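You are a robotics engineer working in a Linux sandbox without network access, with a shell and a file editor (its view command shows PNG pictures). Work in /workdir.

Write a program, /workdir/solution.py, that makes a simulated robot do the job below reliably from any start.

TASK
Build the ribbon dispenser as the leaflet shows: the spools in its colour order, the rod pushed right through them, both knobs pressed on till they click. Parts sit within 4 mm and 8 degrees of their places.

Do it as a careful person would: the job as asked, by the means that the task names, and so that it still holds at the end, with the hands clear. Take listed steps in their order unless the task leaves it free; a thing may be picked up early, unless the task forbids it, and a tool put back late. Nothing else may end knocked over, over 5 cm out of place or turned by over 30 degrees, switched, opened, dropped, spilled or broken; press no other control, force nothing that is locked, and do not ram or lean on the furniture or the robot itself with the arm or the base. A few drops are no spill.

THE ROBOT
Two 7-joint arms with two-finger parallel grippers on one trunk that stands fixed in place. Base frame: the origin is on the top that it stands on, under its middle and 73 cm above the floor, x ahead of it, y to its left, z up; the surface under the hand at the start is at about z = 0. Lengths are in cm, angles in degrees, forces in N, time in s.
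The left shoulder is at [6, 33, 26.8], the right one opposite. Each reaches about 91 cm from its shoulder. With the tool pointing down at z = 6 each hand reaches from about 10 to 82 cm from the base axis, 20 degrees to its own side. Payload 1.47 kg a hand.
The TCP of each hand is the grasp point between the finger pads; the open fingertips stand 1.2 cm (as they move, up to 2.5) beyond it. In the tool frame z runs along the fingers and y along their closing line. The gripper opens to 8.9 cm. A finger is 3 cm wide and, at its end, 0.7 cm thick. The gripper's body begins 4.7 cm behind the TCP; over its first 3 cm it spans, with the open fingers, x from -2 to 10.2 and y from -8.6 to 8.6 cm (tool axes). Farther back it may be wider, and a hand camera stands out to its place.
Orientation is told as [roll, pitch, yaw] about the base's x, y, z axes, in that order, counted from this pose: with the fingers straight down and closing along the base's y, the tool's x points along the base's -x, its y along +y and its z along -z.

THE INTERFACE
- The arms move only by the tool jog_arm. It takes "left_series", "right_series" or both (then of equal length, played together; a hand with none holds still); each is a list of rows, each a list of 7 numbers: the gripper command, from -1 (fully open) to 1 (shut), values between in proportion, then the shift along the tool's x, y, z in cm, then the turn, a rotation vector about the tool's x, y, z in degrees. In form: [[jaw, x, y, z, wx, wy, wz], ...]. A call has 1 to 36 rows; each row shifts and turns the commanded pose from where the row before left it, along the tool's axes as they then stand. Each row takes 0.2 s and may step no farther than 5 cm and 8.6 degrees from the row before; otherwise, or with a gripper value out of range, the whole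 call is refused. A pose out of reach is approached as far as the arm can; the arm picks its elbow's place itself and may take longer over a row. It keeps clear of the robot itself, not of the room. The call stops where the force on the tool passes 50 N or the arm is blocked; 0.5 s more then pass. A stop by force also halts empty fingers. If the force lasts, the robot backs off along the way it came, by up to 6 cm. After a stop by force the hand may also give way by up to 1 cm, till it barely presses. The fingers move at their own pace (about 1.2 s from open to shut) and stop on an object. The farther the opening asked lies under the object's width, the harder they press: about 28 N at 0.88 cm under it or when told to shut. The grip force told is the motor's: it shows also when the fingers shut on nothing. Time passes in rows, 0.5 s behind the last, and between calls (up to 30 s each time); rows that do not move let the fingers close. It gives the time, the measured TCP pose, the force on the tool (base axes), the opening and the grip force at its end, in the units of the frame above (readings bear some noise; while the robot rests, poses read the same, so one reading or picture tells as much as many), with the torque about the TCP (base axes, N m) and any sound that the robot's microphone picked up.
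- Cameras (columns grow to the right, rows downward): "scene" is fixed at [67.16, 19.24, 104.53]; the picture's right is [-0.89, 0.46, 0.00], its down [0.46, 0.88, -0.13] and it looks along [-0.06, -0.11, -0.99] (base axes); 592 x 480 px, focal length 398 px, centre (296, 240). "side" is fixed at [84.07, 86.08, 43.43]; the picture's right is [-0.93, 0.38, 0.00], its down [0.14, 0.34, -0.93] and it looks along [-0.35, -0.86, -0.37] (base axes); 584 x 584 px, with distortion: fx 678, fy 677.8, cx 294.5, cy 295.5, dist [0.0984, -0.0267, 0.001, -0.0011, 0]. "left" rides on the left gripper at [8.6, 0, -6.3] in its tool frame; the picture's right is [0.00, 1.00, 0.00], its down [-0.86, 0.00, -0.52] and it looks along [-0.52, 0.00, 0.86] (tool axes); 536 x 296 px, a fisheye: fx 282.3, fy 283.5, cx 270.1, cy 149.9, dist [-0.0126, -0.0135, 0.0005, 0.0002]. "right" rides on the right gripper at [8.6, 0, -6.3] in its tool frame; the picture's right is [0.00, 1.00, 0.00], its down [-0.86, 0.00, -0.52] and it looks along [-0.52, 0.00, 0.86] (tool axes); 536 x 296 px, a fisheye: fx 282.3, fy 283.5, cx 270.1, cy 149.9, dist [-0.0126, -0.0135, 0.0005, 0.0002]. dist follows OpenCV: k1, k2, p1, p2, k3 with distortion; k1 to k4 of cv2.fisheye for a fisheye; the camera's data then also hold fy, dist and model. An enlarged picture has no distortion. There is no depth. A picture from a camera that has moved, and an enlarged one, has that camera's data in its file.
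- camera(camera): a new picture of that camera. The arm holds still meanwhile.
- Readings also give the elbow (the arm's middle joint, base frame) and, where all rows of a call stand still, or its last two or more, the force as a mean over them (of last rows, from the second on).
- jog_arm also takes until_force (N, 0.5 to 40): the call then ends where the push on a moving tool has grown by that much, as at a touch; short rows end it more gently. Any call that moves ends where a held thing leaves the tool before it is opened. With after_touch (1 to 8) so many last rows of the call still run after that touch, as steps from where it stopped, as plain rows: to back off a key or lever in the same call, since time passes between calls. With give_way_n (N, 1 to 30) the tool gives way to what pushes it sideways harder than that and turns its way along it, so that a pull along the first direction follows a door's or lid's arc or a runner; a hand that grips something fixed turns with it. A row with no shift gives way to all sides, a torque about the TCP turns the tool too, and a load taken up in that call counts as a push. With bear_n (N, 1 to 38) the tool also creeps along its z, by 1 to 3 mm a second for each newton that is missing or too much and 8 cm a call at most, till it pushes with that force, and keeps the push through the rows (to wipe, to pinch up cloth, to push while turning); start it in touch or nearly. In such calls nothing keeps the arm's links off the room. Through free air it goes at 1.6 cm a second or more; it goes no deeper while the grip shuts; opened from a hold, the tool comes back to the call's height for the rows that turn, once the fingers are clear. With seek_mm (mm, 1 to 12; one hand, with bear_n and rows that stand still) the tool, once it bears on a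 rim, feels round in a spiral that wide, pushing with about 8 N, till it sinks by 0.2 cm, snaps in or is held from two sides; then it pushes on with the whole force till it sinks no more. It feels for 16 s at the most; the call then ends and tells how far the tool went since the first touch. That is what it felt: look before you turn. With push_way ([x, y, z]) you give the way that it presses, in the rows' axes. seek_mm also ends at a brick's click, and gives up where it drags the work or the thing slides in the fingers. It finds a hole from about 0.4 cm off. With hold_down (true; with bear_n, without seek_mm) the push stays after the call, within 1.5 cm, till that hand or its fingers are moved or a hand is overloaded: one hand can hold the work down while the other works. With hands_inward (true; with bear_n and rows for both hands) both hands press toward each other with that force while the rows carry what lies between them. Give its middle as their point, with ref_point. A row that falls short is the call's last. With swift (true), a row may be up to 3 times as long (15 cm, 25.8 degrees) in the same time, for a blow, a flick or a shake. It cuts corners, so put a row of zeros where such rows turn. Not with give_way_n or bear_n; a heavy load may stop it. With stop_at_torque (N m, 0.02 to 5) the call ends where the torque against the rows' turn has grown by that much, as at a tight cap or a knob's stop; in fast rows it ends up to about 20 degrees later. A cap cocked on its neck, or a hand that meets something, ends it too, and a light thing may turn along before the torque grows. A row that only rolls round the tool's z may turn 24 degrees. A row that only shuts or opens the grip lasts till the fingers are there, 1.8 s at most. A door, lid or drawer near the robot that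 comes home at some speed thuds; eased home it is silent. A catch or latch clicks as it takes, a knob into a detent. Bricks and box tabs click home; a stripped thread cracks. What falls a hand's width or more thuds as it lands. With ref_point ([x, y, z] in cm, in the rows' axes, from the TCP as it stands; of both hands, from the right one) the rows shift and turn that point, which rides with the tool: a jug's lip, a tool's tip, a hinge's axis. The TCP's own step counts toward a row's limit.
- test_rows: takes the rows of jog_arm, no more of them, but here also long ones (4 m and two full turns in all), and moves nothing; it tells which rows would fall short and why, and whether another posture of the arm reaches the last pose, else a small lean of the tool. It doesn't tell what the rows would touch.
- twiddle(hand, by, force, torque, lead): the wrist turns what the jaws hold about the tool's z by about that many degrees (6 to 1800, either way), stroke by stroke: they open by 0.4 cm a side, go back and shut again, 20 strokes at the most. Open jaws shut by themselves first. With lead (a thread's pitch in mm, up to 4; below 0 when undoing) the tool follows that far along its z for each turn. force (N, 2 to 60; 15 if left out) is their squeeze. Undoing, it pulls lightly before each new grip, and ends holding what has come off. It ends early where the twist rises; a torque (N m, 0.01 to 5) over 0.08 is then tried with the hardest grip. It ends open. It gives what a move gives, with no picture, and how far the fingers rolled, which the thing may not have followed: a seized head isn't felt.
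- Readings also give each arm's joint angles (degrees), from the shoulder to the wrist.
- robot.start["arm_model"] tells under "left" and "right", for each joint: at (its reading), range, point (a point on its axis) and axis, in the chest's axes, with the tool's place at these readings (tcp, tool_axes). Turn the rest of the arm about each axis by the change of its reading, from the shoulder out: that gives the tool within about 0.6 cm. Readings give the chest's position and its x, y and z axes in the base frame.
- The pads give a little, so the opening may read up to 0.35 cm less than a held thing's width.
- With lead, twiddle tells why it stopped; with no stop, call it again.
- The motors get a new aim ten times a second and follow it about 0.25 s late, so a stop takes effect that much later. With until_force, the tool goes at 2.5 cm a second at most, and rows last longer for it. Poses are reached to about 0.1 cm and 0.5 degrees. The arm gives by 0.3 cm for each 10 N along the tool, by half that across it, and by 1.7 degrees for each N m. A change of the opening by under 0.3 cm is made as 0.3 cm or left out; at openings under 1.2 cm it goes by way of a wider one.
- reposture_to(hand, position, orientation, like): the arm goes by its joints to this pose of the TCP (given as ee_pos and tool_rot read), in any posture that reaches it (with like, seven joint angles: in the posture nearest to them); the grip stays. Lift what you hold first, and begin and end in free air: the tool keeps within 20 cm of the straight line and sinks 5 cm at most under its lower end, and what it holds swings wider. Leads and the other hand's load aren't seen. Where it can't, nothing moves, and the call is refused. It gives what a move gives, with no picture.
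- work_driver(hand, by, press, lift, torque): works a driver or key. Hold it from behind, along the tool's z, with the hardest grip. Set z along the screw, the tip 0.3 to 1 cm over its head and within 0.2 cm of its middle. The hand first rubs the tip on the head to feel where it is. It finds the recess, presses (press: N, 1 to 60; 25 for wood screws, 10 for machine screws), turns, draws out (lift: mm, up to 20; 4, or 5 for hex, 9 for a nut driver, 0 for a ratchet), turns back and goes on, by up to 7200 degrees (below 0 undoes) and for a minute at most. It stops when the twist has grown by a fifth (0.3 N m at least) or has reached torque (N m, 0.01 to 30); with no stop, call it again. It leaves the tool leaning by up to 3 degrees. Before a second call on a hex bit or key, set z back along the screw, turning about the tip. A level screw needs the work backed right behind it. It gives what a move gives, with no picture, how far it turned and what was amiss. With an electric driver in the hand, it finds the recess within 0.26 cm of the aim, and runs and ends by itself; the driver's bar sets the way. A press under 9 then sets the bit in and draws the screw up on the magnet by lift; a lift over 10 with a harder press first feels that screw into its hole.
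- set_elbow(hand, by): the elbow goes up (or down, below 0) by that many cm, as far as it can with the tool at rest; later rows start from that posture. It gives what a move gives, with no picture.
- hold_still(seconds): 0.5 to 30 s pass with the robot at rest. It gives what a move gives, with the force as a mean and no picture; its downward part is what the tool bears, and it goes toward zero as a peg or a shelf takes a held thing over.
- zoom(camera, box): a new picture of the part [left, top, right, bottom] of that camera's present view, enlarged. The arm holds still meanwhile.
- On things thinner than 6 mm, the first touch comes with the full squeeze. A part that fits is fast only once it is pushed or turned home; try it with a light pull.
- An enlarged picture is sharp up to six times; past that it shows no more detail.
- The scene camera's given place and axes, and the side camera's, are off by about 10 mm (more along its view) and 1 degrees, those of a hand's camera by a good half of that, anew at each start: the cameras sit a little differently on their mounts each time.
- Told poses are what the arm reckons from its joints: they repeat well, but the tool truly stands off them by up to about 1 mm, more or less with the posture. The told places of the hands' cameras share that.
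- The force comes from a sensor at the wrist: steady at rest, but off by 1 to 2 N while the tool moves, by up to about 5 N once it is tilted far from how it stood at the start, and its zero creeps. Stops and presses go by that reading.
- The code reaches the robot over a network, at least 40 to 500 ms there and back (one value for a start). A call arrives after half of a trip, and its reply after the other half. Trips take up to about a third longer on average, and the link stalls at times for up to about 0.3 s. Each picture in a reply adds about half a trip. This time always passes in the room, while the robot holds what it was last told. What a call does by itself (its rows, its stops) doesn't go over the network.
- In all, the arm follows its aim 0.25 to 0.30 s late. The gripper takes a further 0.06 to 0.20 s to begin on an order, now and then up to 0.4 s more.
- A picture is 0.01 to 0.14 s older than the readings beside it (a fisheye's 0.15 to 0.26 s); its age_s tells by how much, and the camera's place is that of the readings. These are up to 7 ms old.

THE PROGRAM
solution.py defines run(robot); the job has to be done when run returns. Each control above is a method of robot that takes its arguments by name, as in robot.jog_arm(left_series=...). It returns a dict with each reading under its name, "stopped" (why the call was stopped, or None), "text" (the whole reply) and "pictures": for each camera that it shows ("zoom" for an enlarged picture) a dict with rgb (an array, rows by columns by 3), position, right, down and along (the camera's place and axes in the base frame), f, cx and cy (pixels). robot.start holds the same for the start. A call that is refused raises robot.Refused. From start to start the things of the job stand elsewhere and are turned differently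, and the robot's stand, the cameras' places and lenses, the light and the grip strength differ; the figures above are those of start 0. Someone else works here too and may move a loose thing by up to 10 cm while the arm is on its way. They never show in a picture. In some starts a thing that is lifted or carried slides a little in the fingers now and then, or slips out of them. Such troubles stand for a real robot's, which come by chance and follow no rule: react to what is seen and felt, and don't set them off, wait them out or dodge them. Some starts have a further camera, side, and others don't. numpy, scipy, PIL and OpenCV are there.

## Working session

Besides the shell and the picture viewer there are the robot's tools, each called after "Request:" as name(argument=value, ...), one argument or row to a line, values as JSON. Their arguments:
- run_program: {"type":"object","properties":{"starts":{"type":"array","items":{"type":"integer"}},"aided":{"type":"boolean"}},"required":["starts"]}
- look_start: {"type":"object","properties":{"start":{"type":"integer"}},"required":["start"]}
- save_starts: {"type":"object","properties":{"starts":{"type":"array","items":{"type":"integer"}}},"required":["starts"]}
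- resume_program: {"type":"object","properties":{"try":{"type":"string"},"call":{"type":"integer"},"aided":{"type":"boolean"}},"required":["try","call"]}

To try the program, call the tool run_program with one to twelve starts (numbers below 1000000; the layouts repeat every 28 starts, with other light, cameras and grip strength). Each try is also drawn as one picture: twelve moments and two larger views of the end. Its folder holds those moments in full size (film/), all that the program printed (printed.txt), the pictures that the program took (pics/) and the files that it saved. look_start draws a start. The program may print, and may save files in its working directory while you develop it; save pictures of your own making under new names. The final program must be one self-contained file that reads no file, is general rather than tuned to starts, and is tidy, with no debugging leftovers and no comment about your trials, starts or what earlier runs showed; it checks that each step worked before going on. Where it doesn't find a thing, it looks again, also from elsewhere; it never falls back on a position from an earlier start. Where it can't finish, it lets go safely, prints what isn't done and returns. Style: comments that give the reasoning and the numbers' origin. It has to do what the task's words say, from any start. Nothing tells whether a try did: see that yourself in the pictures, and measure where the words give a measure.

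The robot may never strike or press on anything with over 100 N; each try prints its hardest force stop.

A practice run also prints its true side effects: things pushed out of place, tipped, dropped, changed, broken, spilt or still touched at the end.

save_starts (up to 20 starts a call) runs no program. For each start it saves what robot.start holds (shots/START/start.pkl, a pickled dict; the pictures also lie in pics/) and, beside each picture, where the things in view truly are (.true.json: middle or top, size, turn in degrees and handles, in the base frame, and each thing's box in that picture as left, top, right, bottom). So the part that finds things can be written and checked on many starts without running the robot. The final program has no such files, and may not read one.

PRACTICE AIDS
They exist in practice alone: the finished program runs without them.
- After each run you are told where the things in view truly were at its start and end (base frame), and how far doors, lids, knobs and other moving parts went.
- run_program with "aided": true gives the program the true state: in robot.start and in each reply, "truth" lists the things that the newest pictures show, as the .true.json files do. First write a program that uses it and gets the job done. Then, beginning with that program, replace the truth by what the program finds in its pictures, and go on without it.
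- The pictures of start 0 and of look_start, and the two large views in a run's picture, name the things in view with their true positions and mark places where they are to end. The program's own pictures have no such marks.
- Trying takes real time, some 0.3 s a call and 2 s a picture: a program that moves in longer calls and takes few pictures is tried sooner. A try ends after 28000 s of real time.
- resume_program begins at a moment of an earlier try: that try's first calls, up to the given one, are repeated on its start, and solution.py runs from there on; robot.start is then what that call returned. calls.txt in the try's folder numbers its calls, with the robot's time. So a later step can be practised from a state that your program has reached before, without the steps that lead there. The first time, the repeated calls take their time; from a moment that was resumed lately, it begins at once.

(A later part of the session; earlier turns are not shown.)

```bash
cd /workdir && cat src/d_vision.py; cat off.py
```

```text
# --------------------------------------------------------------------------------------------------
# Vision: shapes are matched to the edges in pictures
# --------------------------------------------------------------------------------------------------

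# Brightness and two hue axes, from logarithms of R, G and B: so shade and exposure change only the first.
OPPONENT = np.array([[1, 1, 1], [3, -3, 0], [1.5, 1.5, -3]], np.float32) / 3
LOGARITHMS = np.log(np.arange(256, dtype=np.float32) + 12)  # 12 keeps the grain of dark parts down

# Brightness and hue (red - green, yellow - blue) of the ribbons against the grey mat, in light of a middling kind.
RIBBONS = {"red": (-0.1, 1.06, 0.29), "orange": (0.1, 0.52, 0.79), "yellow": (0.2, 0.12, 1.11),
           "green": (-0.1, -0.56, 0.09), "teal": (0.0, -0.96, -0.54), "blue": (0.0, -0.35, -0.81),
           "purple": (0.0, 0.38, -0.52), "pink": (0.5, 0.41, -0.06), "white": (0.7, -0.03, -0.06),
           "black": (-0.5, -0.02, -0.1)}
# Hues, and how far light and gloss may carry them.
PAINTS = {**{name: (colour[1:], 0.45) for name, colour in RIBBONS.items()},
          "walnut": ((0.22, 0.22), 0.24), "beech": ((0.26, 0.5), 0.37), "red": ((0.95, 0.3), 0.55)}


def name_ribbons(colours, names):
    """Pairs colours and names so that they agree best overall, as {index: name}; shade makes brightness count less."""
    misfit = np.linalg.norm((np.reshape(colours, (-1, 1, 3)) - [RIBBONS[name] for name in names]) * (0.3, 1, 1), axis=2)
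    return {i: names[j] for i, j in zip(*linear_sum_assignment(misfit ** 2)) if misfit[i, j] < 0.5}


def told_camera(picture):
    axes = np.stack([picture["right"], picture["down"], picture["along"]], axis=1)
    return pose(picture["position"], Rotation.from_matrix(axes).as_matrix())


def lens_pixels(picture, local):
    """Where points in the camera's axes fall in its picture, through its lens."""
    lens = np.array([[picture["f"], 0, picture["cx"]], [0, picture.get("fy", picture["f"]), picture["cy"]], [0, 0, 1]])
    project = cv2.fisheye.projectPoints if picture.get("model") == "fisheye" else cv2.projectPoints
    distortion = np.array(picture.get("dist", np.zeros(5)), float)
    return project(np.array(local, float).reshape(-1, 1, 3), np.zeros(3), np.zeros(3), lens, distortion)[0][:, 0]


def sample(image, pixels):
    """The image's values at a 2-D array of pixels; zero outside."""
    pixels = pixels.astype(np.float32)
    return np.concatenate([cv2.remap(image, pixels[row:row + 30000], None, cv2.INTER_LINEAR)
                           for row in range(0, len(pixels), 30000)])  # remap takes under 32767 rows


def edge_directions(image, smooth):
    """Each pixel's edge direction as a doubled angle, near length 1 on any clear edge."""
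    faint = 0.04 / np.hypot(1.6, smooth)  # the slope of a step of a tenth in brightness
    field, margin = np.empty((*image.shape[:2], 2), np.float32), int(4 * smooth + 3)
    for top in range(0, len(image), 150):  # band by band, to save memory
        band = cv2.GaussianBlur(image[max(top - margin, 0):top + 150 + margin], (0, 0), smooth)
        dx, dy = (cv2.Sobel(band, cv2.CV_32F, *way, scale=1 / 8)[min(top, margin):][:150] for way in ((1, 0), (0, 1)))
        xx, yy, xy = (np.einsum("ijk,ijk->ij", *pair) for pair in ((dx, dx), (dy, dy), (dx, dy)))
        field[top:top + 150] = np.dstack([xx - yy, 2 * xy]) / (xx + yy + np.float32(faint ** 2))[..., None]
    return field


class View:
    """A picture freed of distortion, with its camera's pose and the fingers that stand in it."""

    def __init__(self, picture, camera, tool=None, fingers=(), grey=(0, 0)):
        self.camera, self.tool, self.fingers, self.grey = camera, tool, list(fingers), grey
        self.focal, self.centre = picture["f"], np.array([picture["cx"], picture["cy"]]) - 0.5
        image = LOGARITHMS[picture["rgb"]] @ OPPONENT.T
        self.valid = np.ones(image.shape[:2], np.uint8)
        if picture.get("model"):
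            rows, columns = (int(1.35 * size) for size in image.shape[:2])  # room for the unbent corners
            self.centre = np.array([columns, rows]) / 2
            rays = grid(np.arange(columns) - self.centre[0], np.arange(rows) - self.centre[1], [self.focal])
            source = lens_pixels(picture, rays).reshape(columns, rows, 2).transpose(1, 0, 2) - 0.5
            image, self.valid = sample(image, source), sample(self.valid, source)
        self.valid = cv2.erode(self.valid, np.ones((9, 9)), borderType=cv2.BORDER_CONSTANT, borderValue=0)
        self.image = cv2.GaussianBlur(image, (0, 0), 0.8)
        self.heeded, self._fields = self.valid, {}
        self.earlier = None  # a view from the same place; with it, only what has changed since is searched

    @property
    def eye(self):
        return self.camera[:3, 3]

    def project(self, points):
        local = (points - self.eye) @ self.camera[:3, :3]
        return self.centre + self.focal * local[..., :2] / np.maximum(local[..., 2:], 0.1)

    def scale(self, points):
        """Pixels to the cm at these points."""
        return self.focal / max(np.median((np.atleast_2d(points) - self.eye) @ self.camera[:3, 2]), 3)

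    def leave_out(self, centres, radius):
        """Nothing counts as in sight where balls round these points stand in the picture."""
        for centre in centres:
            cv2.circle(self.valid, self.project(centre).astype(int).tolist(), int(radius * self.scale(centre)), 0, -1)

    def shows(self, points, screens=()):
        seen = sample(self.valid, self.project(points)[None])[0] > 0
        for screen in [*screens, *self.fingers]:
            if seen.any():
                seen[seen] = ~screen.hides(points[seen], self.eye)
        return seen

    def edges(self, thing, screens=None):
        """Edge points that face the eye, and their normals in the picture; with screens, only those in sight."""
        points, tangents = thing.shape.edges(apply(inverse(thing.frame), self.eye))
        points, tangents = apply(thing.frame, points), tangents @ thing.frame[:3, :3].T
        seen = ~thing.hides(points, self.eye) if screens is None else self.shows(points, [thing, *screens])
        points, tangents = points[seen], tangents[seen]
        return points, unit(self.project(points + 0.01 * tangents) - self.project(points))[:, ::-1] * (1, -1)

    def discount(self, things):
        """From now on, the edges that these known things account for speak for nothing else."""
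        self.heeded, self._fields = self.valid.copy(), {}
        if self.earlier:
            changes = (cv2.GaussianBlur(self.image[..., i] - self.earlier.image[..., i], (0, 0), 2) for i in range(3))
            changed = sum((change - np.median(change)) ** 2 for change in changes) > 0.1 ** 2  # grain makes up to 0.05
            self.heeded *= cv2.dilate(changed.astype(np.uint8), np.ones((25, 25)))
        for thing in things:
            for point, normal in zip(*self.edges(thing, things)):
                pixel, scale = self.project(point), self.scale(point)
                ends = np.round([pixel + side * scale * normal[::-1] * (1, -1) for side in (-0.4, 0.4)]).astype(int)
                cv2.line(self.heeded, *ends.tolist(), 0, int(0.35 * scale + 1))

    def field(self, blur):
        """The heeded edges' directions, smeared by blur pixels."""
        blur = round(2 ** (round(2 * np.log2(max(blur, 0.5))) / 2), 2)
        if blur not in self._fields:
            field = edge_directions(self.image, max(0.3, 0.4 * blur))
            field *= self.heeded[..., None]
            self._fields[blur] = cv2.GaussianBlur(field, (0, 0), 0.7 * blur, field)
        return self._fields[blur]

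    def agreement(self, pixels, normals, blur):
        """For each row of pixels: 1 where all lie on edges with these normals, about 0 on a blank or in clutter."""
        doubled = np.c_[normals[:, 0] ** 2 - normals[:, 1] ** 2, 2 * normals[:, 0] * normals[:, 1]]
        return sample(self.field(blur), pixels).reshape(len(pixels), -1) @ doubled.ravel() / len(normals)

    def nearest_edges(self, pixels, normals, reach):
        """The edge nearest to each pixel along its normal, to a fraction of a pixel, and its weight."""
        steps = spread(np.ceil(reach) + 1.5, 0.5)
        line = pixels[:, None] + steps[:, None] * normals[:, None]
        sideways = normals[:, None, ::-1] * (1, -1)
        profile = np.mean([sample(self.image, line + offset * sideways) for offset in (-2, -0.7, 0.7, 2)], axis=0)
        slope, steps = np.linalg.norm(profile[:, 2:] - profile[:, :-2], axis=2), steps[2:-2]
        before, here, after = slope[:, :-2], slope[:, 1:-1], slope[:, 2:]
        peak = (here >= before) & (here > after) & (here > 0.015) & (sample(self.valid, line[:, 2:-2]) > 0)
        best = np.argmax(peak * np.minimum(here, 0.1) * np.exp(-2 * (steps / reach) ** 2), axis=1)
        before, here, after, peak = (values[np.arange(len(best)), best] for values in (before, here, after, peak))
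        offset = peak * (steps[best] + 0.25 * (before - after) / np.minimum(before - 2 * here + after, -1e-9))
        return pixels + offset[:, None] * normals, peak * np.minimum(here / 0.07, 1)

    def colour(self, points, screens=()):
        """The median brightness and hue at those of the points that are in sight."""
        points = points[self.shows(points, screens)]
        if not len(points):
            return None
        return np.median(sample(self.image, self.project(points)[None])[0], axis=0) - (0, *self.grey)

    def painted(self, pixels, paint):
        """For each row of pixels, the share that has the paint's hue."""
        hue, slack = PAINTS[paint]
        return (np.linalg.norm(sample(self.image, pixels)[..., 1:] - self.grey - hue, axis=2) < slack).mean(1)


def scan(shape, frames, offsets, views, blur, screens=None, paint=None, peaks=1):
    """Tries each pose at each offset; gives each pose's best as (score, pose), the best first. blur is in cm.

    With a paint, only places that have it in the first view count. Without screens, nothing counts as out of sight.
    """
    found, first = [], views[0]
    for frame in frames:
        thing, tried = Thing(shape, frame), offsets
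        if paint:
            spots = apply(frame, shape.painted)
            spots = spots[~thing.hides(spots, first.eye) if screens is None else first.shows(spots, [thing, *screens])]
            if len(spots) > 2:
                tried = offsets[first.painted(first.project(some_of(spots, 9) + offsets[:, None]), paint) > 0.55]
        if not len(tried):
            continue
        scores = np.zeros(len(tried))
        for view in views:
            points, normals = (some_of(values, 40 + len(values) // 6) for values in view.edges(thing, screens))
            if len(points) >= 20:
                pixels = view.project(points + tried[:, None])
                scores += view.agreement(pixels, normals, blur * view.scale(points)) / len(views)
        for _ in range(peaks):
            best = tried[scores.argmax()]
            found.append((scores.max(), shift(*best) @ frame))
            scores[np.linalg.norm(tried - best, axis=1) < 6 * blur] = -1
    return sorted((entry for entry in found if entry[0] > 0), key=lambda entry: -entry[0])


class Fit(Thing):
    """A shape drawn on to the edges in some views, from a guess up to reach cm off.

    slack tells how far the guess may be off along and about the axes of pivot (the guess's own if none): it holds
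    what the pictures don't tell. quality is the share of the edges in sight that the pictures bear out.
    """

    def __init__(self, shape, guess, views, slack, screens=(), reach=0.25, pivot=None):
        super().__init__(shape, guess)
        self.quality, self.count, self.matches = 0.0, 0, []
        pivot = guess if pivot is None else pivot
        step, stiffness = np.zeros(6), np.diag(1 / np.square(slack))
        for distance in np.r_[np.geomspace(reach, 0.05, 6), 0.05]:
            self.matches = [match for view in views if (match := self._match(view, screens, distance))]
            if not self.matches:
                return
            here = pivot @ nudge(step)
            slopes, misses, weights, reaches = (np.concatenate(column) for column in zip(
                *[self._linearise(match, here) for match in self.matches]))
            change = np.zeros(6)
            for share in (0.6, 0.4, 0.3, 0.3):  # of the reach: farther misses are other edges, and fade out
                trust = weights / (1 + ((misses + slopes @ change) / (share * reaches)) ** 2) ** 2 / reaches ** 2
                change = -np.linalg.solve(slopes.T @ (slopes * trust[:, None]) + stiffness,
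                                          slopes.T @ (trust * misses) + stiffness @ step)
            step = difference(pivot, here @ nudge(change))
            self.frame = pivot @ nudge(step) @ inverse(pivot) @ guess
        self._grade(views, screens)

    def _match(self, view, screens, distance):
        points, normals = view.edges(self, screens)
        if len(points) < 12:
            return None
        reach = max(2.0, distance * view.scale(points))
        pixels, weights = view.nearest_edges(view.project(points), normals, reach)
        return view, apply(inverse(self.frame), points), pixels, normals, weights, reach

    def _linearise(self, match, pivot):
        view, local, pixels, normals, weights, reach = match
        points = apply(self.frame, local)
        misses = [((view.project(apply(pivot @ nudge(step) @ inverse(pivot), points)) - pixels) * normals).sum(1)
                  for step in np.vstack([np.zeros(6), 1e-4 * np.eye(6)])]
        return (np.array(misses[1:]) - misses[0]).T / 1e-4, misses[0], weights, np.full(len(weights), reach)

    def _grade(self, views, screens):
        total, self.count = 0.0, 0
        for view in views:
            points, normals = view.edges(self, screens)
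            if len(points):
                total += len(points) * view.agreement(view.project(points)[None], normals, 0.02 * view.scale(points))[0]
                self.count += len(points)
        self.quality = total / max(self.count, 40)  # a few points alone prove nothing


def best_fit(shape, frames, offsets, views, slack, screens=(), blur=0.12, tries=3, pivot=None, paint=None):
    """Scans round the poses and fits the most likely ones; of quality 0 where there is none."""
    likely = scan(shape, frames, offsets, views, blur, screens, paint, peaks=max(tries // len(frames), 1))
    fits = [Fit(shape, frame, views, slack, screens, 2 * blur, pivot) for _, frame in likely[:tries]]
    return max(fits, key=lambda fit: fit.quality, default=Fit(shape, frames[0], [], slack))


def find_base(view):
    """The base in a fixed camera's view: a reddish oblong on the grey mat whose edges fit. None if it isn't seen."""
    xs, ys, height = np.arange(10, 100), np.arange(-70, 71), MAT_HEIGHT + BASE_HEIGHT
    redness = sample(view.image[..., 1], view.project(grid(xs, ys, [height])).reshape(len(xs), len(ys), 2))
    redness = np.minimum(redness, 0.4)  # so that a bright red spool counts for no more than the wood
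    patch, likely = grid(spread(19, 1), spread(19, 1), [0]), []
    for yaw in range(0, 180, 5):
        x, y, _ = np.abs(apply(turn(Z, -yaw), patch)).T
        inside, around = (x < 4.5) & (y < 14), (x < 9) & (y < 18) & ((x > 6) | (y > 15.5))
        kernel = (inside / inside.sum() - around / around.sum()).reshape(39, 39).astype(np.float32)
        likely.append(cv2.filter2D(redness, -1, kernel))
    likely, fits = np.array(likely), []
    for _ in range(5):
        yaw, row, column = np.unravel_index(likely.argmax(), likely.shape)
        likely[:, max(row - 5, 0):row + 6, max(column - 5, 0):column + 6] = 0
        middle = shift(xs[row], ys[column], height) @ turn(Z, 5 * yaw)
        view.grey = mat_hue(view, middle @ shift(-1.4))
        frames = [middle @ turn(Z, side + spin) @ shift(-1.4) for side in (0, 180) for spin in spread(6, 2)]
        offsets = grid(spread(2.4, 0.3), spread(6, 0.3), [0]) @ middle[:3, :3].T
        fits.append(best_fit(BASE, frames, offsets, [view], (1, 1, 1, 0.1, 0.1, 3), blur=0.25, paint=BASE.paint))
    return max((fit for fit in fits if fit.quality > 0.25), key=lambda fit: fit.quality, default=None)


def mat_hue(view, base):
    """The hue that the mat round the base has in this view: the light's and the camera's colour cast."""
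    colour = view.colour(apply(base, grid((-5.5, 8, 9, 10), range(-10, 11), [-BASE_HEIGHT])), [Thing(BASE, base)])
    return view.grey if colour is None else colour[1:] + view.grey


def find_leaflet(view):
    """The leaflet's board, standing or fallen on its back: first by its dark drawings on paper, then by its edges."""
    brightness = cv2.GaussianBlur(view.image[..., 0], (0, 0), 0.6 * view.scale(np.array([30, 0, 10])))
    spots = np.vstack([LEAFLET_INK, LEAFLET_PAPER])
    pattern = np.r_[-np.ones(len(LEAFLET_INK)), np.ones(len(LEAFLET_PAPER))]
    places, likely = grid(np.arange(10, 75, 1.5), np.arange(-65, 66, 1.5), [0]), []
    for lie, yaw in itertools.product((LEAFLET_UPRIGHT, LEAFLET_FALLEN), range(-90, 91, 5)):
        frame = turn(Z, yaw) @ lie
        pixels = view.project(apply(frame, spots) + places[:, None])
        values, seen = sample(brightness, pixels), sample(view.valid, pixels) > 0
        values = seen * (values - (seen * values).sum(1, keepdims=True) / (seen.sum(1, keepdims=True) + 1e-9))
        scores = values @ pattern / np.sqrt((values ** 2).sum(1) + 0.5)
        likely.append((scores.max(), shift(*places[scores.argmax()]) @ frame))
    fits = []
    for _, frame in sorted(likely, key=lambda entry: -entry[0])[:4]:
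        frames = [pose(frame[:3, 3]) @ turn(Z, spin) @ pose(axes=frame[:3, :3]) for spin in spread(4, 2)]
        fits.append(best_fit(LEAFLET, frames, grid(spread(2, 0.4), spread(2, 0.4), spread(1.5, 1.5)), [view],
                             (1, 1, 0.3, 0.7, 0.7, 3), blur=0.35, pivot=pose(frame[:3, 3]), tries=2))
    return max((fit for fit in fits if fit.quality > 0.45), key=lambda fit: fit.quality, default=None)


def mosaic(whole, zooms, factor):
    """A camera's picture, larger by the factor, with the enlarged ones set into it."""
    def lens(picture):
        return np.array([[picture["f"], 0, picture["cx"] - 0.5], [0, picture["f"], picture["cy"] - 0.5], [0, 0, 1]])

    large = {name: factor * whole[name] for name in ("f", "cx", "cy")}
    large["rgb"] = cv2.resize(whole["rgb"], None, fx=factor, fy=factor)
    for zoom in zooms:
        cv2.warpAffine(zoom["rgb"], (lens(large) @ np.linalg.inv(lens(zoom)))[:2], large["rgb"].shape[1::-1],
                       large["rgb"], borderMode=cv2.BORDER_TRANSPARENT)
    return large
exec(open('/workdir/pre.py').read())
def log(*a): print(*a)
def loadpic(j):
    p=json.load(open(j)); p['rgb']=np.ascontiguousarray(cv2.imread(j[:-4]+'png')[...,::-1]); return p
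def scene_of(d,group=0):
    js=sorted(glob.glob(d+'/pics/*.json'),key=lambda j:int(j.split('/')[-1].split('_')[0])); js=[j for j in js if 'true' not in j]
    whole=loadpic([j for j in js if 'scene' in j][1]); groups=[];last=-9
    for j in js:
        if 'zoom' in j and json.load(open(j))['position']==whole['position']:
            n=int(j.split('/')[-1].split('_')[0])
            if n>last+1: groups.append([])
            groups[-1].append(j);last=n
    return whole,[loadpic(j) for j in groups[group]]
def true_base(s):
    T=json.load(open(f'/workdir/shots/{s%28}/pics/000_scene.true.json'))['things']
    bar=[t for t in T if 'bar' in t['name']][0]
    return shift(*bar['centre'][:2],3.3)@turn(Z,bar['yaw']-90)@shift(-18.93),T
import ast
sys.path.insert(0,"/workdir")
from pic import pic
def calls(d):
    f=open(d+'/calls.pkl','rb');C=[]
    while 1:
        try:C.append(pickle.load(f))
        except EOFError:return C
def calib(d,side):
    l=[l for l in open(d+'/log.txt') if l.startswith('calib '+side)][0]
    v=np.array(ast.literal_eval(l[l.index('['):l.index(']')+1]));h=float(l.split('] ')[1].split()[0])
    return v[:6],shift(v[6],v[7],h)@turn(Z,v[8])
def hand_view(d,call):
    "the View of a hand picture of a logged run"
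    p=loadpic(pic(d,call)[:-3]+'json'); r=[r for n,_,_,r in calls(d) if n==call-1][0]
    side=min(('left','right'),key=lambda s:np.linalg.norm(np.subtract(r[s+'_ee_pos'],p['position'])))
    ms=[]
    for n,name,k,q in calls(d):
        if name=='hold_still' and len(ms)<12:
            try: pp=json.load(open(pic(d,n+1)[:-3]+'json'))
            except: continue
            if np.linalg.norm(np.subtract(q[side+'_ee_pos'],pp['position']))<12:
                ms.append(inverse(pose(q[side+'_ee_pos'],Rotation.from_euler('xyz',q[side+'_tool_rot'],degrees=True).as_matrix()@TOOL_AT_ZERO))@told_camera(pp))
    told=ms[0]@nudge(np.mean([difference(ms[0],m) for m in ms],axis=0))
    tool=pose(r[side+'_ee_pos'],(told_camera(p)@inverse(told))[:3,:3]); m,B=calib(d,side)
    v=View(p,tool@told@nudge(m),tool,[Thing(finger_screen(round(r[side+'_width'],1)),tool)]); v.base=B; v.side=side
    return v
def tool_of(q,side): return pose(q[side+'_ee_pos'],Rotation.from_euler('xyz',q[side+'_tool_rot'],degrees=True).as_matrix()@TOOL_AT_ZERO)
def exact_view(d,call):
    "needs shots/<start>"
    st=pickle.load(open('/workdir/shots/%s/start.pkl'%d.split('start')[-1],'rb'))
    p=loadpic(pic(d,call)[:-3]+'json'); r=[r for n,_,_,r in calls(d) if n==call-1][0]
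    side=min(('left','right'),key=lambda s:np.linalg.norm(np.subtract(r[s+'_ee_pos'],p['position'])))
    told=inverse(tool_of(st,side))@told_camera(json.load(open(pic(d,1 if side=='left' else 2)[:-3]+'json')))
    tool=pose(r[side+'_ee_pos'],(told_camera(p)@inverse(told))[:3,:3]); m,B=calib(d,side)
    v=View(p,tool@told@nudge(m),tool,[Thing(finger_screen(round(r[side+'_width'],1)),tool)]); v.base=B; v.side=side; return v
def zoom_calls(d): return [int(l.split()[0]) for l in open(d+'/calls.txt') if l.split()[0].isdigit() and l.split()[3]=='zoom']
def states(d):
    f=open(d+'/views.pkl','rb');C={}
    while 1:
        try: n,side,s=pickle.load(f); C[n]=(side,s)
        except EOFError:return C
class FakeRobot:
    def __init__(s,n): s.start=pickle.load(open(f'/workdir/shots/{n%28}/start.pkl','rb')); s.n=0
    def camera(s,camera): return s.start
def restore(b,s):
    b.base.frame=s['base']; b.ground=[Thing(MAT,s['base']),Thing(TABLE,s['base'])]; b.scene_fix=s.get('scene_fix'); b.scene_cam=s.get('scene_cam')
    b.leaflet=[Thing((LEAFLET,LEAFLET_FOOT)[i%2],f) for i,f in enumerate(s['leaflet'])]
    b.holders=[Thing([RACK,PLATE_STAND,ROD_RESTS][i].shape,f) for i,f in s['holders']]
    b.parts=parts_in_order(list(RIBBONS))
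    for p,x in zip(b.parts,s['parts']): p.frame,p.home,p.done=x
    for h,x in zip(b.hands,s['hands']):
        h.__dict__.update(x); h.load=x['load'] and Thing([SPOOL,PLATE,ROD,BAR,KNOB][x['load'][0]],x['load'][1])
def at(d,call):
    "builder, hand, view at a look of a logged run"
    side,s=states(d)[call]; b=Builder(FakeRobot(int(d.split('start')[-1]))); restore(b,s)
    h=b.hands[side=='right']; p=loadpic(pic(d,call)[:-3]+'json')
    return b,h,View(p,h.tool@h.mount,h.tool,[Thing(finger_screen(round(h.width,1)),h.tool)],h.grey)
```

```bash
cd /workdir && cat src/c_kit.py; cat devlog.py; cat mkres.py
```

```text
# --------------------------------------------------------------------------------------------------
# The kit. Its sizes are measured on the parts; where anything stands is always found in pictures.
# --------------------------------------------------------------------------------------------------

BASE_HEIGHT = 2.2     # the base's top over the mat
MAT_HEIGHT = 1.1      # the mat's top over the table
POCKET_PITCH = 2.36
SLOT_Y = 12.8         # the end plates' slots, from the middle of the row
AXLE_Z = 1.5          # the spools' bores and the plates' holes over the top of the base, or of a rack
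PIN_X, PIN_Y, PIN_TOP = 5.2, 10.5, 2.2
COLLAR = 0.3          # the bar rests on a collar round each pin
ROD_LENGTH = 27.9     # from the handle to the tip


def base_shape():
    """Origin on top, in the middle of the pockets; x towards the pins, y from red to black."""
    shape = Shape(0.4)
    shape.rectangle(-3.6, 6.4, -14.5, 14.5, 0)
    pockets = [((i - 4.5) * POCKET_PITCH, 0.975) for i in range(10)] + [(-SLOT_Y, 0.315), (SLOT_Y, 0.315)]
    for (y, half), (chamfer, z) in itertools.product(pockets, ((0, -0.125), (0.122, 0))):
        shape.rectangle(-2.14 - chamfer, 2.14 + chamfer, y - half - chamfer, y + half + chamfer, z)
    shape.solid((-3.6, -14.5, -BASE_HEIGHT), (6.4, 14.5, -0.11))
    for side in (-1, 1):
        foot = np.array([PIN_X, side * PIN_Y, 0])
        shape.circle(foot + COLLAR * Z, Z, 0.7)
        shape.circle(foot + PIN_TOP * Z, Z, 0.25)
        shape.round(foot + COLLAR * Z, foot + (PIN_TOP - 0.35) * Z, 0.345)
        shape.solid(foot - (0.7, 0.7, 0), foot + (0.7, 0.7, COLLAR), 2)
        shape.solid(foot - (0.3, 0.3, 0), foot + (0.3, 0.3, PIN_TOP), 2)
        for x in (-4.5, 4.0):  # the cleats that hold the base's corners
            shape.solid((x, side * 12.3, -BASE_HEIGHT), (x + 3.4, side * 15.5, -1.2))
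    shape.paint, shape.painted = "walnut", grid((-2.9, 3.3, 5.5), (-13.5, -7, 0, 7, 13.5), (0,))
    return shape


def spool_shape():
    """Origin in the middle, y along the bore."""
    shape = Shape(0.25)
    for side in (-1, 1):
        for y, radius in ((0.9, 2.495), (0.9, 2.09), (0.9, 1.195), (0.9, 0.78), (0.765, 2.495), (0.765, 2.31)):
            shape.circle(side * y * Y, Y, radius)
        shape.solid((-2.5, side * 0.765, -2.5), (2.5, side * 0.9, 2.5), 1)
    shape.round(-0.765 * Y, 0.765 * Y, 2.31)
    shape.solid((-2.31, -0.8, -2.31), (2.31, 0.8, 2.31), 1)
    shape.painted = np.vstack([apply(turn(Y, spin), [(2.31, -0.35, 0), (2.31, 0, 0), (2.31, 0.35, 0),
                                                     (1.65, -0.9, 0), (1.65, 0.9, 0)]) for spin in range(0, 360, 15)])
    return shape


def plate_shape():
    """Origin in the hole, y through it, z from the tenon to the round top."""
    shape = Shape(0.2)
    for y in (-0.3, 0.3):
        shape.circle(y * Y, Y, 0.55)
        shape.circle(y * Y + 0.5 * Z, Y, 2.8, 180)
        shape.lines(*[(x, y, z) for x, z in ((2.8, 0.5), (2.8, -1.5), (2.0, -1.5), (2.0, -3.0),
                                             (-2.0, -3.0), (-2.0, -1.5), (-2.8, -1.5), (-2.8, 0.5))])
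    shape.solid((-2.8, -0.3, -2.3), (2.8, 0.3, 3.3), 1)
    shape.solid((-2.8, -0.3, -1.5), (2.8, 0.3, 0.5))
    shape.solid((-2.0, -0.3, -3.0), (2.0, 0.3, 0))
    shape.paint, shape.painted = "beech", grid((-1.4, 1.4), (-0.3, 0.3), (-0.7, 0.8, 2.2))
    return shape


def rod_shape():
    """Origin where the shaft leaves the handle, y from the tip to the handle."""
    shape = Shape(0.15, most=40)
    shape.circle(0.1 * Y, Y, 0.86)
    shape.circle(2.45 * Y, Y, 0.74)
    shape.round(0 * Y, 2.2 * Y, 0.89)
    shape.round(0 * Y, (0.6 - ROD_LENGTH) * Y, 0.37)
    shape.round((0.6 - ROD_LENGTH) * Y, -ROD_LENGTH * Y, 0.37, 0.13)
    shape.solid((-0.87, 0.03, -0.87), (0.87, 2.3, 0.87), 1)
    shape.solid((-0.36, 0.6 - ROD_LENGTH, -0.36), (0.36, 0, 0.36), 1)
    shape.paint, shape.painted = "red", np.vstack([apply(turn(Y, spin), grid((0.89,), (0.6, 1.2, 1.8), (0,)))
                                                   for spin in range(0, 360, 30)])
    return shape


def rod_tip_shape():
    """The rod's last 3 cm, origin at the tip. The shaft mirrors the room in stripes, so the cone counts more."""
    shape = Shape(0.03, most=20)
    shape.circle(0 * Y, Y, 0.13)
    shape.round(0 * Y, 0.6 * Y, 0.13, 0.37)
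    shape.round(0.6 * Y, 3 * Y, 0.37)
    return shape.solid((-0.14, 0.03, -0.14), (0.14, 3, 0.14), 1)


def bar_shape():
    """Origin in the middle, y along the bar, z along its holes."""
    shape = Shape(0.15, most=30)
    for z in (-0.5, 0.5):
        shape.rectangle(-0.795, 0.795, -11.98, 11.98, z)
        for side in (-1, 1):
            shape.circle(side * PIN_Y * Y + z * Z, Z, 0.4)
    shape.solid((-0.8, -11.98, -0.5), (0.8, 11.98, 0.5))
    shape.paint, shape.painted = "beech", np.vstack([grid((0,), range(-9, 10, 3), (-0.5, 0.5)),
                                                     grid((-0.8, 0.8), range(-9, 10, 6), (0,))])
    return shape


def knob_shape():
    """Origin in the mouth of its bore, z towards its dome."""
    shape = Shape(0.1)
    for z, radius in ((0, 0.38), (0, 0.9), (1.4, 0.9)):
        shape.circle(z * Z, Z, radius)
    shape.round(0 * Z, 1.4 * Z, 0.9)
    shape.round(1.4 * Z, 1.66 * Z, 0.9, 0.35)
    shape.solid((-0.9, -0.9, 0), (0.9, 0.9, 1.4), 2)
    shape.solid((-0.45, -0.45, 1.3), (0.45, 0.45, 1.65), 2)
    shape.paint, shape.painted = "red", np.vstack([apply(turn(Z, spin), [(0.9, 0, 0.7), (0.4, 0, 1.65)])
                                                   for spin in range(0, 360, 45)])
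    return shape


BASE, SPOOL, PLATE, ROD, ROD_TIP, BAR, KNOB = (make() for make in (
    base_shape, spool_shape, plate_shape, rod_shape, rod_tip_shape, bar_shape, knob_shape))

# In the base's axes, as its cleats are fixed to the mat.
MAT = Shape().block((-8.0, -38.7, -BASE_HEIGHT - MAT_HEIGHT), (22.5, 38.7, -BASE_HEIGHT))
TABLE = Shape().block((-200, -200, -20), (200, 200, -BASE_HEIGHT - MAT_HEIGHT))
# To both sides lies other people's work, with things as tall as the leaflet.
UNCHARTED = Shape().solid((-60, -200, -4), (28, -53, 24)).solid((-60, 53, -4), (28, 200, 24))


class Holder:
    """Blocks of beech on the mat that hold parts ready in their slots. It is looked for as a whole, with the parts."""

    def __init__(self, blocks, part, slots, bare, sweep=180):
        self.shape, self.filled, self.part, self.slots = Shape(0.15), Shape(), part, slots
        self.sweep = sweep  # the turn after which it looks the same again
        for low, high in blocks:
            self.shape.block(low, high)
        for shape, offset in [(self.shape, 0 * Z), *[(part, slot) for slot in slots]]:
            self.filled.include(shape, offset)
        self.filled.paint, self.filled.painted = "beech", bare


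RACK = Holder([((-2.9, -10.5, 0), (2.9, 10.5, 1.4))], SPOOL, grid([0], spread(8.4, 4.2), [1.4 + AXLE_Z]),
              grid((-2.4, 2.4), (-10.1, -6.3, -2.1, 2.1, 6.3, 10.1), [1.4]))
PLATE_STAND = Holder([((-2.95, -6, 0), (2.95, 6, 2))], PLATE, grid([0], (-3, 3), [2 + AXLE_Z]),
                     grid((-2.2, 2.2), (-5.3, -1.5, 1.5, 5.3), [2]))
ROD_RESTS = Holder([((x, y - 0.6, 0), (x + 0.85, y + 0.6, 2.3)) for x in (-1.3, 0.45) for y in (-7.85, 7.85)], ROD,
                   grid([0], [13.9], [2]), grid((-0.9, 0.9), (-7.85, 7.85), [2.3]), sweep=360)


def leaflet_shape():
    """An A3 board, origin in its middle, x out of its face, z to its title: its outline and its three dark drawings."""
    shape = Shape(0.5)
    for outline in (((-21, -14.85), (21, -14.85), (21, 14.85), (-21, 14.85), (-21, -14.85)),
                    ((1.0, -7.3), (18.7, -7.3), (18.7, -13.4), (1.0, -13.4), (1.0, -7.3)),
                    ((-20.2, 6.7), (-11.7, 4.9), (-10.7, 7.1), (-19.2, 8.75), (-20.2, 6.7)),
                    ((-16.7, -7.9), (-18.2, -10.9), (-4.1, -13.9), (-2.9, -11.3))):
        shape.lines(*[(0, y, z) for y, z in outline])
    return shape.solid((-0.5, -21, -14.85), (0, 21, 14.85))


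LEAFLET = leaflet_shape()
LEAFLET_INK = np.array([(0, y, z) for y, z in (
    (2.5, -9), (6, -12), (10, -9), (14, -12), (17.5, -9), (-16, -9.5), (-12, -10.5), (-8, -11), (-5, -12),
    (-18, 7.3), (-13, 6.3), (5, 7.5), (15.5, 7.5), (-5, 7.5))])
LEAFLET_PAPER = np.array([(0, y, z) for y, z in (
    (-19, -13.3), (-14.5, -13.6), (-0.8, -12.5), (-0.8, -8.5), (-6, -6.8), (-19.5, -6.5), (12, -5), (18, -5.5),
    (-15, 10.5), (-18, 4.2), (-8.7, 8.5), (1, 9.3), (12, 9.3), (-14, 2), (-5, 2), (4, 2), (14, 2), (20, -13.5))])
LEAFLET_SPOOLS = [(0, 3.4 + 1.44 * place, -9.55) for place in range(10)]  # in its drawing from above
# The board leans back by 30 degrees on a flat foot, with a rib between the two.
LEAFLET_FOOT = Shape().block((-20, -21, -0.3), (0, 21, 0.2)).solid((-18, -0.5, 0), (-7, 0.5, 12))
LEAFLET_TO_FOOT = shift(z=-14.85) @ turn(Y, 30)
LEAFLET_UPRIGHT, LEAFLET_FALLEN = shift(z=13.2) @ turn(Y, -30), shift(z=11) @ turn(Y, -134)  # over the table
import pickle, time, traceback
np.set_printoptions(suppress=True, precision=2, linewidth=250)
_LOG = open('log.txt', 'w')
def log(*a):
    print(*[round(float(x), 2) if isinstance(x, (float, np.floating)) else 'STOP' if 'changed by as much' in str(x) else str(x).replace('np.float64', '').replace('array', '') for x in a], file=_LOG, flush=True)
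class Spy:
    def __init__(s, robot):
        s.r = robot; s.start = robot.start; s.Refused = robot.Refused; s.n = 0; s.truth = None; s.t = 0; s.pics = 0; s.wall = {}; s.f = open('calls.pkl', 'wb'); s.t0 = time.time()
    def __getattr__(s, name):
        f = getattr(s.r, name)
        def call(**k):
            t0 = time.time(); r = f(**k); s.n += 1; s.t = r.get('t', s.t)
            s.wall[name] = s.wall.get(name, 0) + time.time() - t0
            if r.get('truth'): s.truth = r['truth']
            if r.get('pictures'): s.pics += 1
            else:
                pickle.dump((s.n, name, k, {a: b for a, b in r.items() if a not in ('pictures', 'truth')}), s.f); s.f.flush()
                extra = [l for l in r['text'].split('\n') if l.strip() and not any(l.startswith(p) for p in ('t:', 'left_', 'right_', 'chest', 'truth', 'left joints allow', 'right joints allow', 'hardest press', 'stops so far')) and 'changed by as much' not in l]
                if extra: log('   #%d' % s.n, name, ' / '.join(extra)[:300])
            return r
        return call
def save_view(view, things, name, screens=()):
    im = np.exp(view.image @ np.linalg.inv(OPPONENT.T)) - 12
    im = np.ascontiguousarray(np.clip(im * 200 / np.percentile(im, 97), 0, 255).astype(np.uint8)[..., ::-1])
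    for t in things:
        P, n = view.edges(t, screens)
        for p in view.project(P): cv2.circle(im, tuple(np.round(p * 8).astype(int)), 8, (0, 255, 0), -1, cv2.LINE_AA, 3)
    cv2.imwrite(name + '.jpg', im)
_B = []
_init0 = Builder.__init__
def _init(self, robot):
    _init0(self, robot); _B.append(self)
Builder.__init__ = _init
_VF = open('views.pkl', 'wb')
def dump_state(b):
    return dict(base=b.base.frame, leaflet=[t.frame for t in b.leaflet], scene_cam=b.first_view and b.first_view.camera, away=[h.side for h in b.away],
                holders=[([RACK.shape, PLATE_STAND.shape, ROD_RESTS.shape].index(h.shape), h.frame) for h in b.holders],
                parts=[(p.frame, p.home, p.done) for p in b.parts],
                hands=[dict(base=h.base, mount=h.mount, told_mount=h.told_mount, grey=h.grey, opening=h.opening, tool=h.tool, width=h.width,
                            load=h.load and ([SPOOL, PLATE, ROD, BAR, KNOB].index(h.load.shape), h.load.frame)) for h in b.hands])
_look0 = Hand.look
def _look(self, points=None):
    v = _look0(self, points)
    pickle.dump((self.robot.n, self.side, dump_state(_B[0])), _VF); _VF.flush()
    return v
Hand.look = _look
# mkres.py RUNDIR CALL: writes dev_model.py with the arm model and the builder's state, for resumed runs: b = resumed(robot)
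import pickle,sys,base64
exec(open('off.py').read())
d,c=sys.argv[1],int(sys.argv[2]); S=states(d); s=S[max(n for n in S if n<=c)][1]
m=FakeRobot(int(d.split('start')[-1])).start['arm_model']
w,z=scene_of(d,0); big=mosaic(w,z,3); big['rgb']=cv2.imencode('.jpg',big['rgb'],[1,88])[1].tobytes()
s['big']=big; s['scene_cam']=s['scene_fix']@told_camera(w) if 'scene_fix' in s else s['scene_cam']
src=open('off.py').read(); src=src[src.index('def restore'):src.index('def at(')]
open('dev_model.py','w').write('import base64\nARM_MODEL = %r\nSTATE = pickle.loads(base64.b64decode(%r))\n'%(m,base64.b64encode(pickle.dumps(s)))+src+'''def resumed(robot):
    robot = Spy(robot); robot.start = dict(robot.hold_still(seconds=0.5), arm_model=ARM_MODEL); b = Builder(robot)
    now = [(h.tool, h.width) for h in b.hands]; restore(b, STATE)
    for h, x in zip(b.hands, now): h.tool, h.width = x
    b.first_view = View(dict(STATE['big'], rgb=cv2.imdecode(np.frombuffer(STATE['big']['rgb'], np.uint8), 1)), STATE['scene_cam'])
    return b
''')
```

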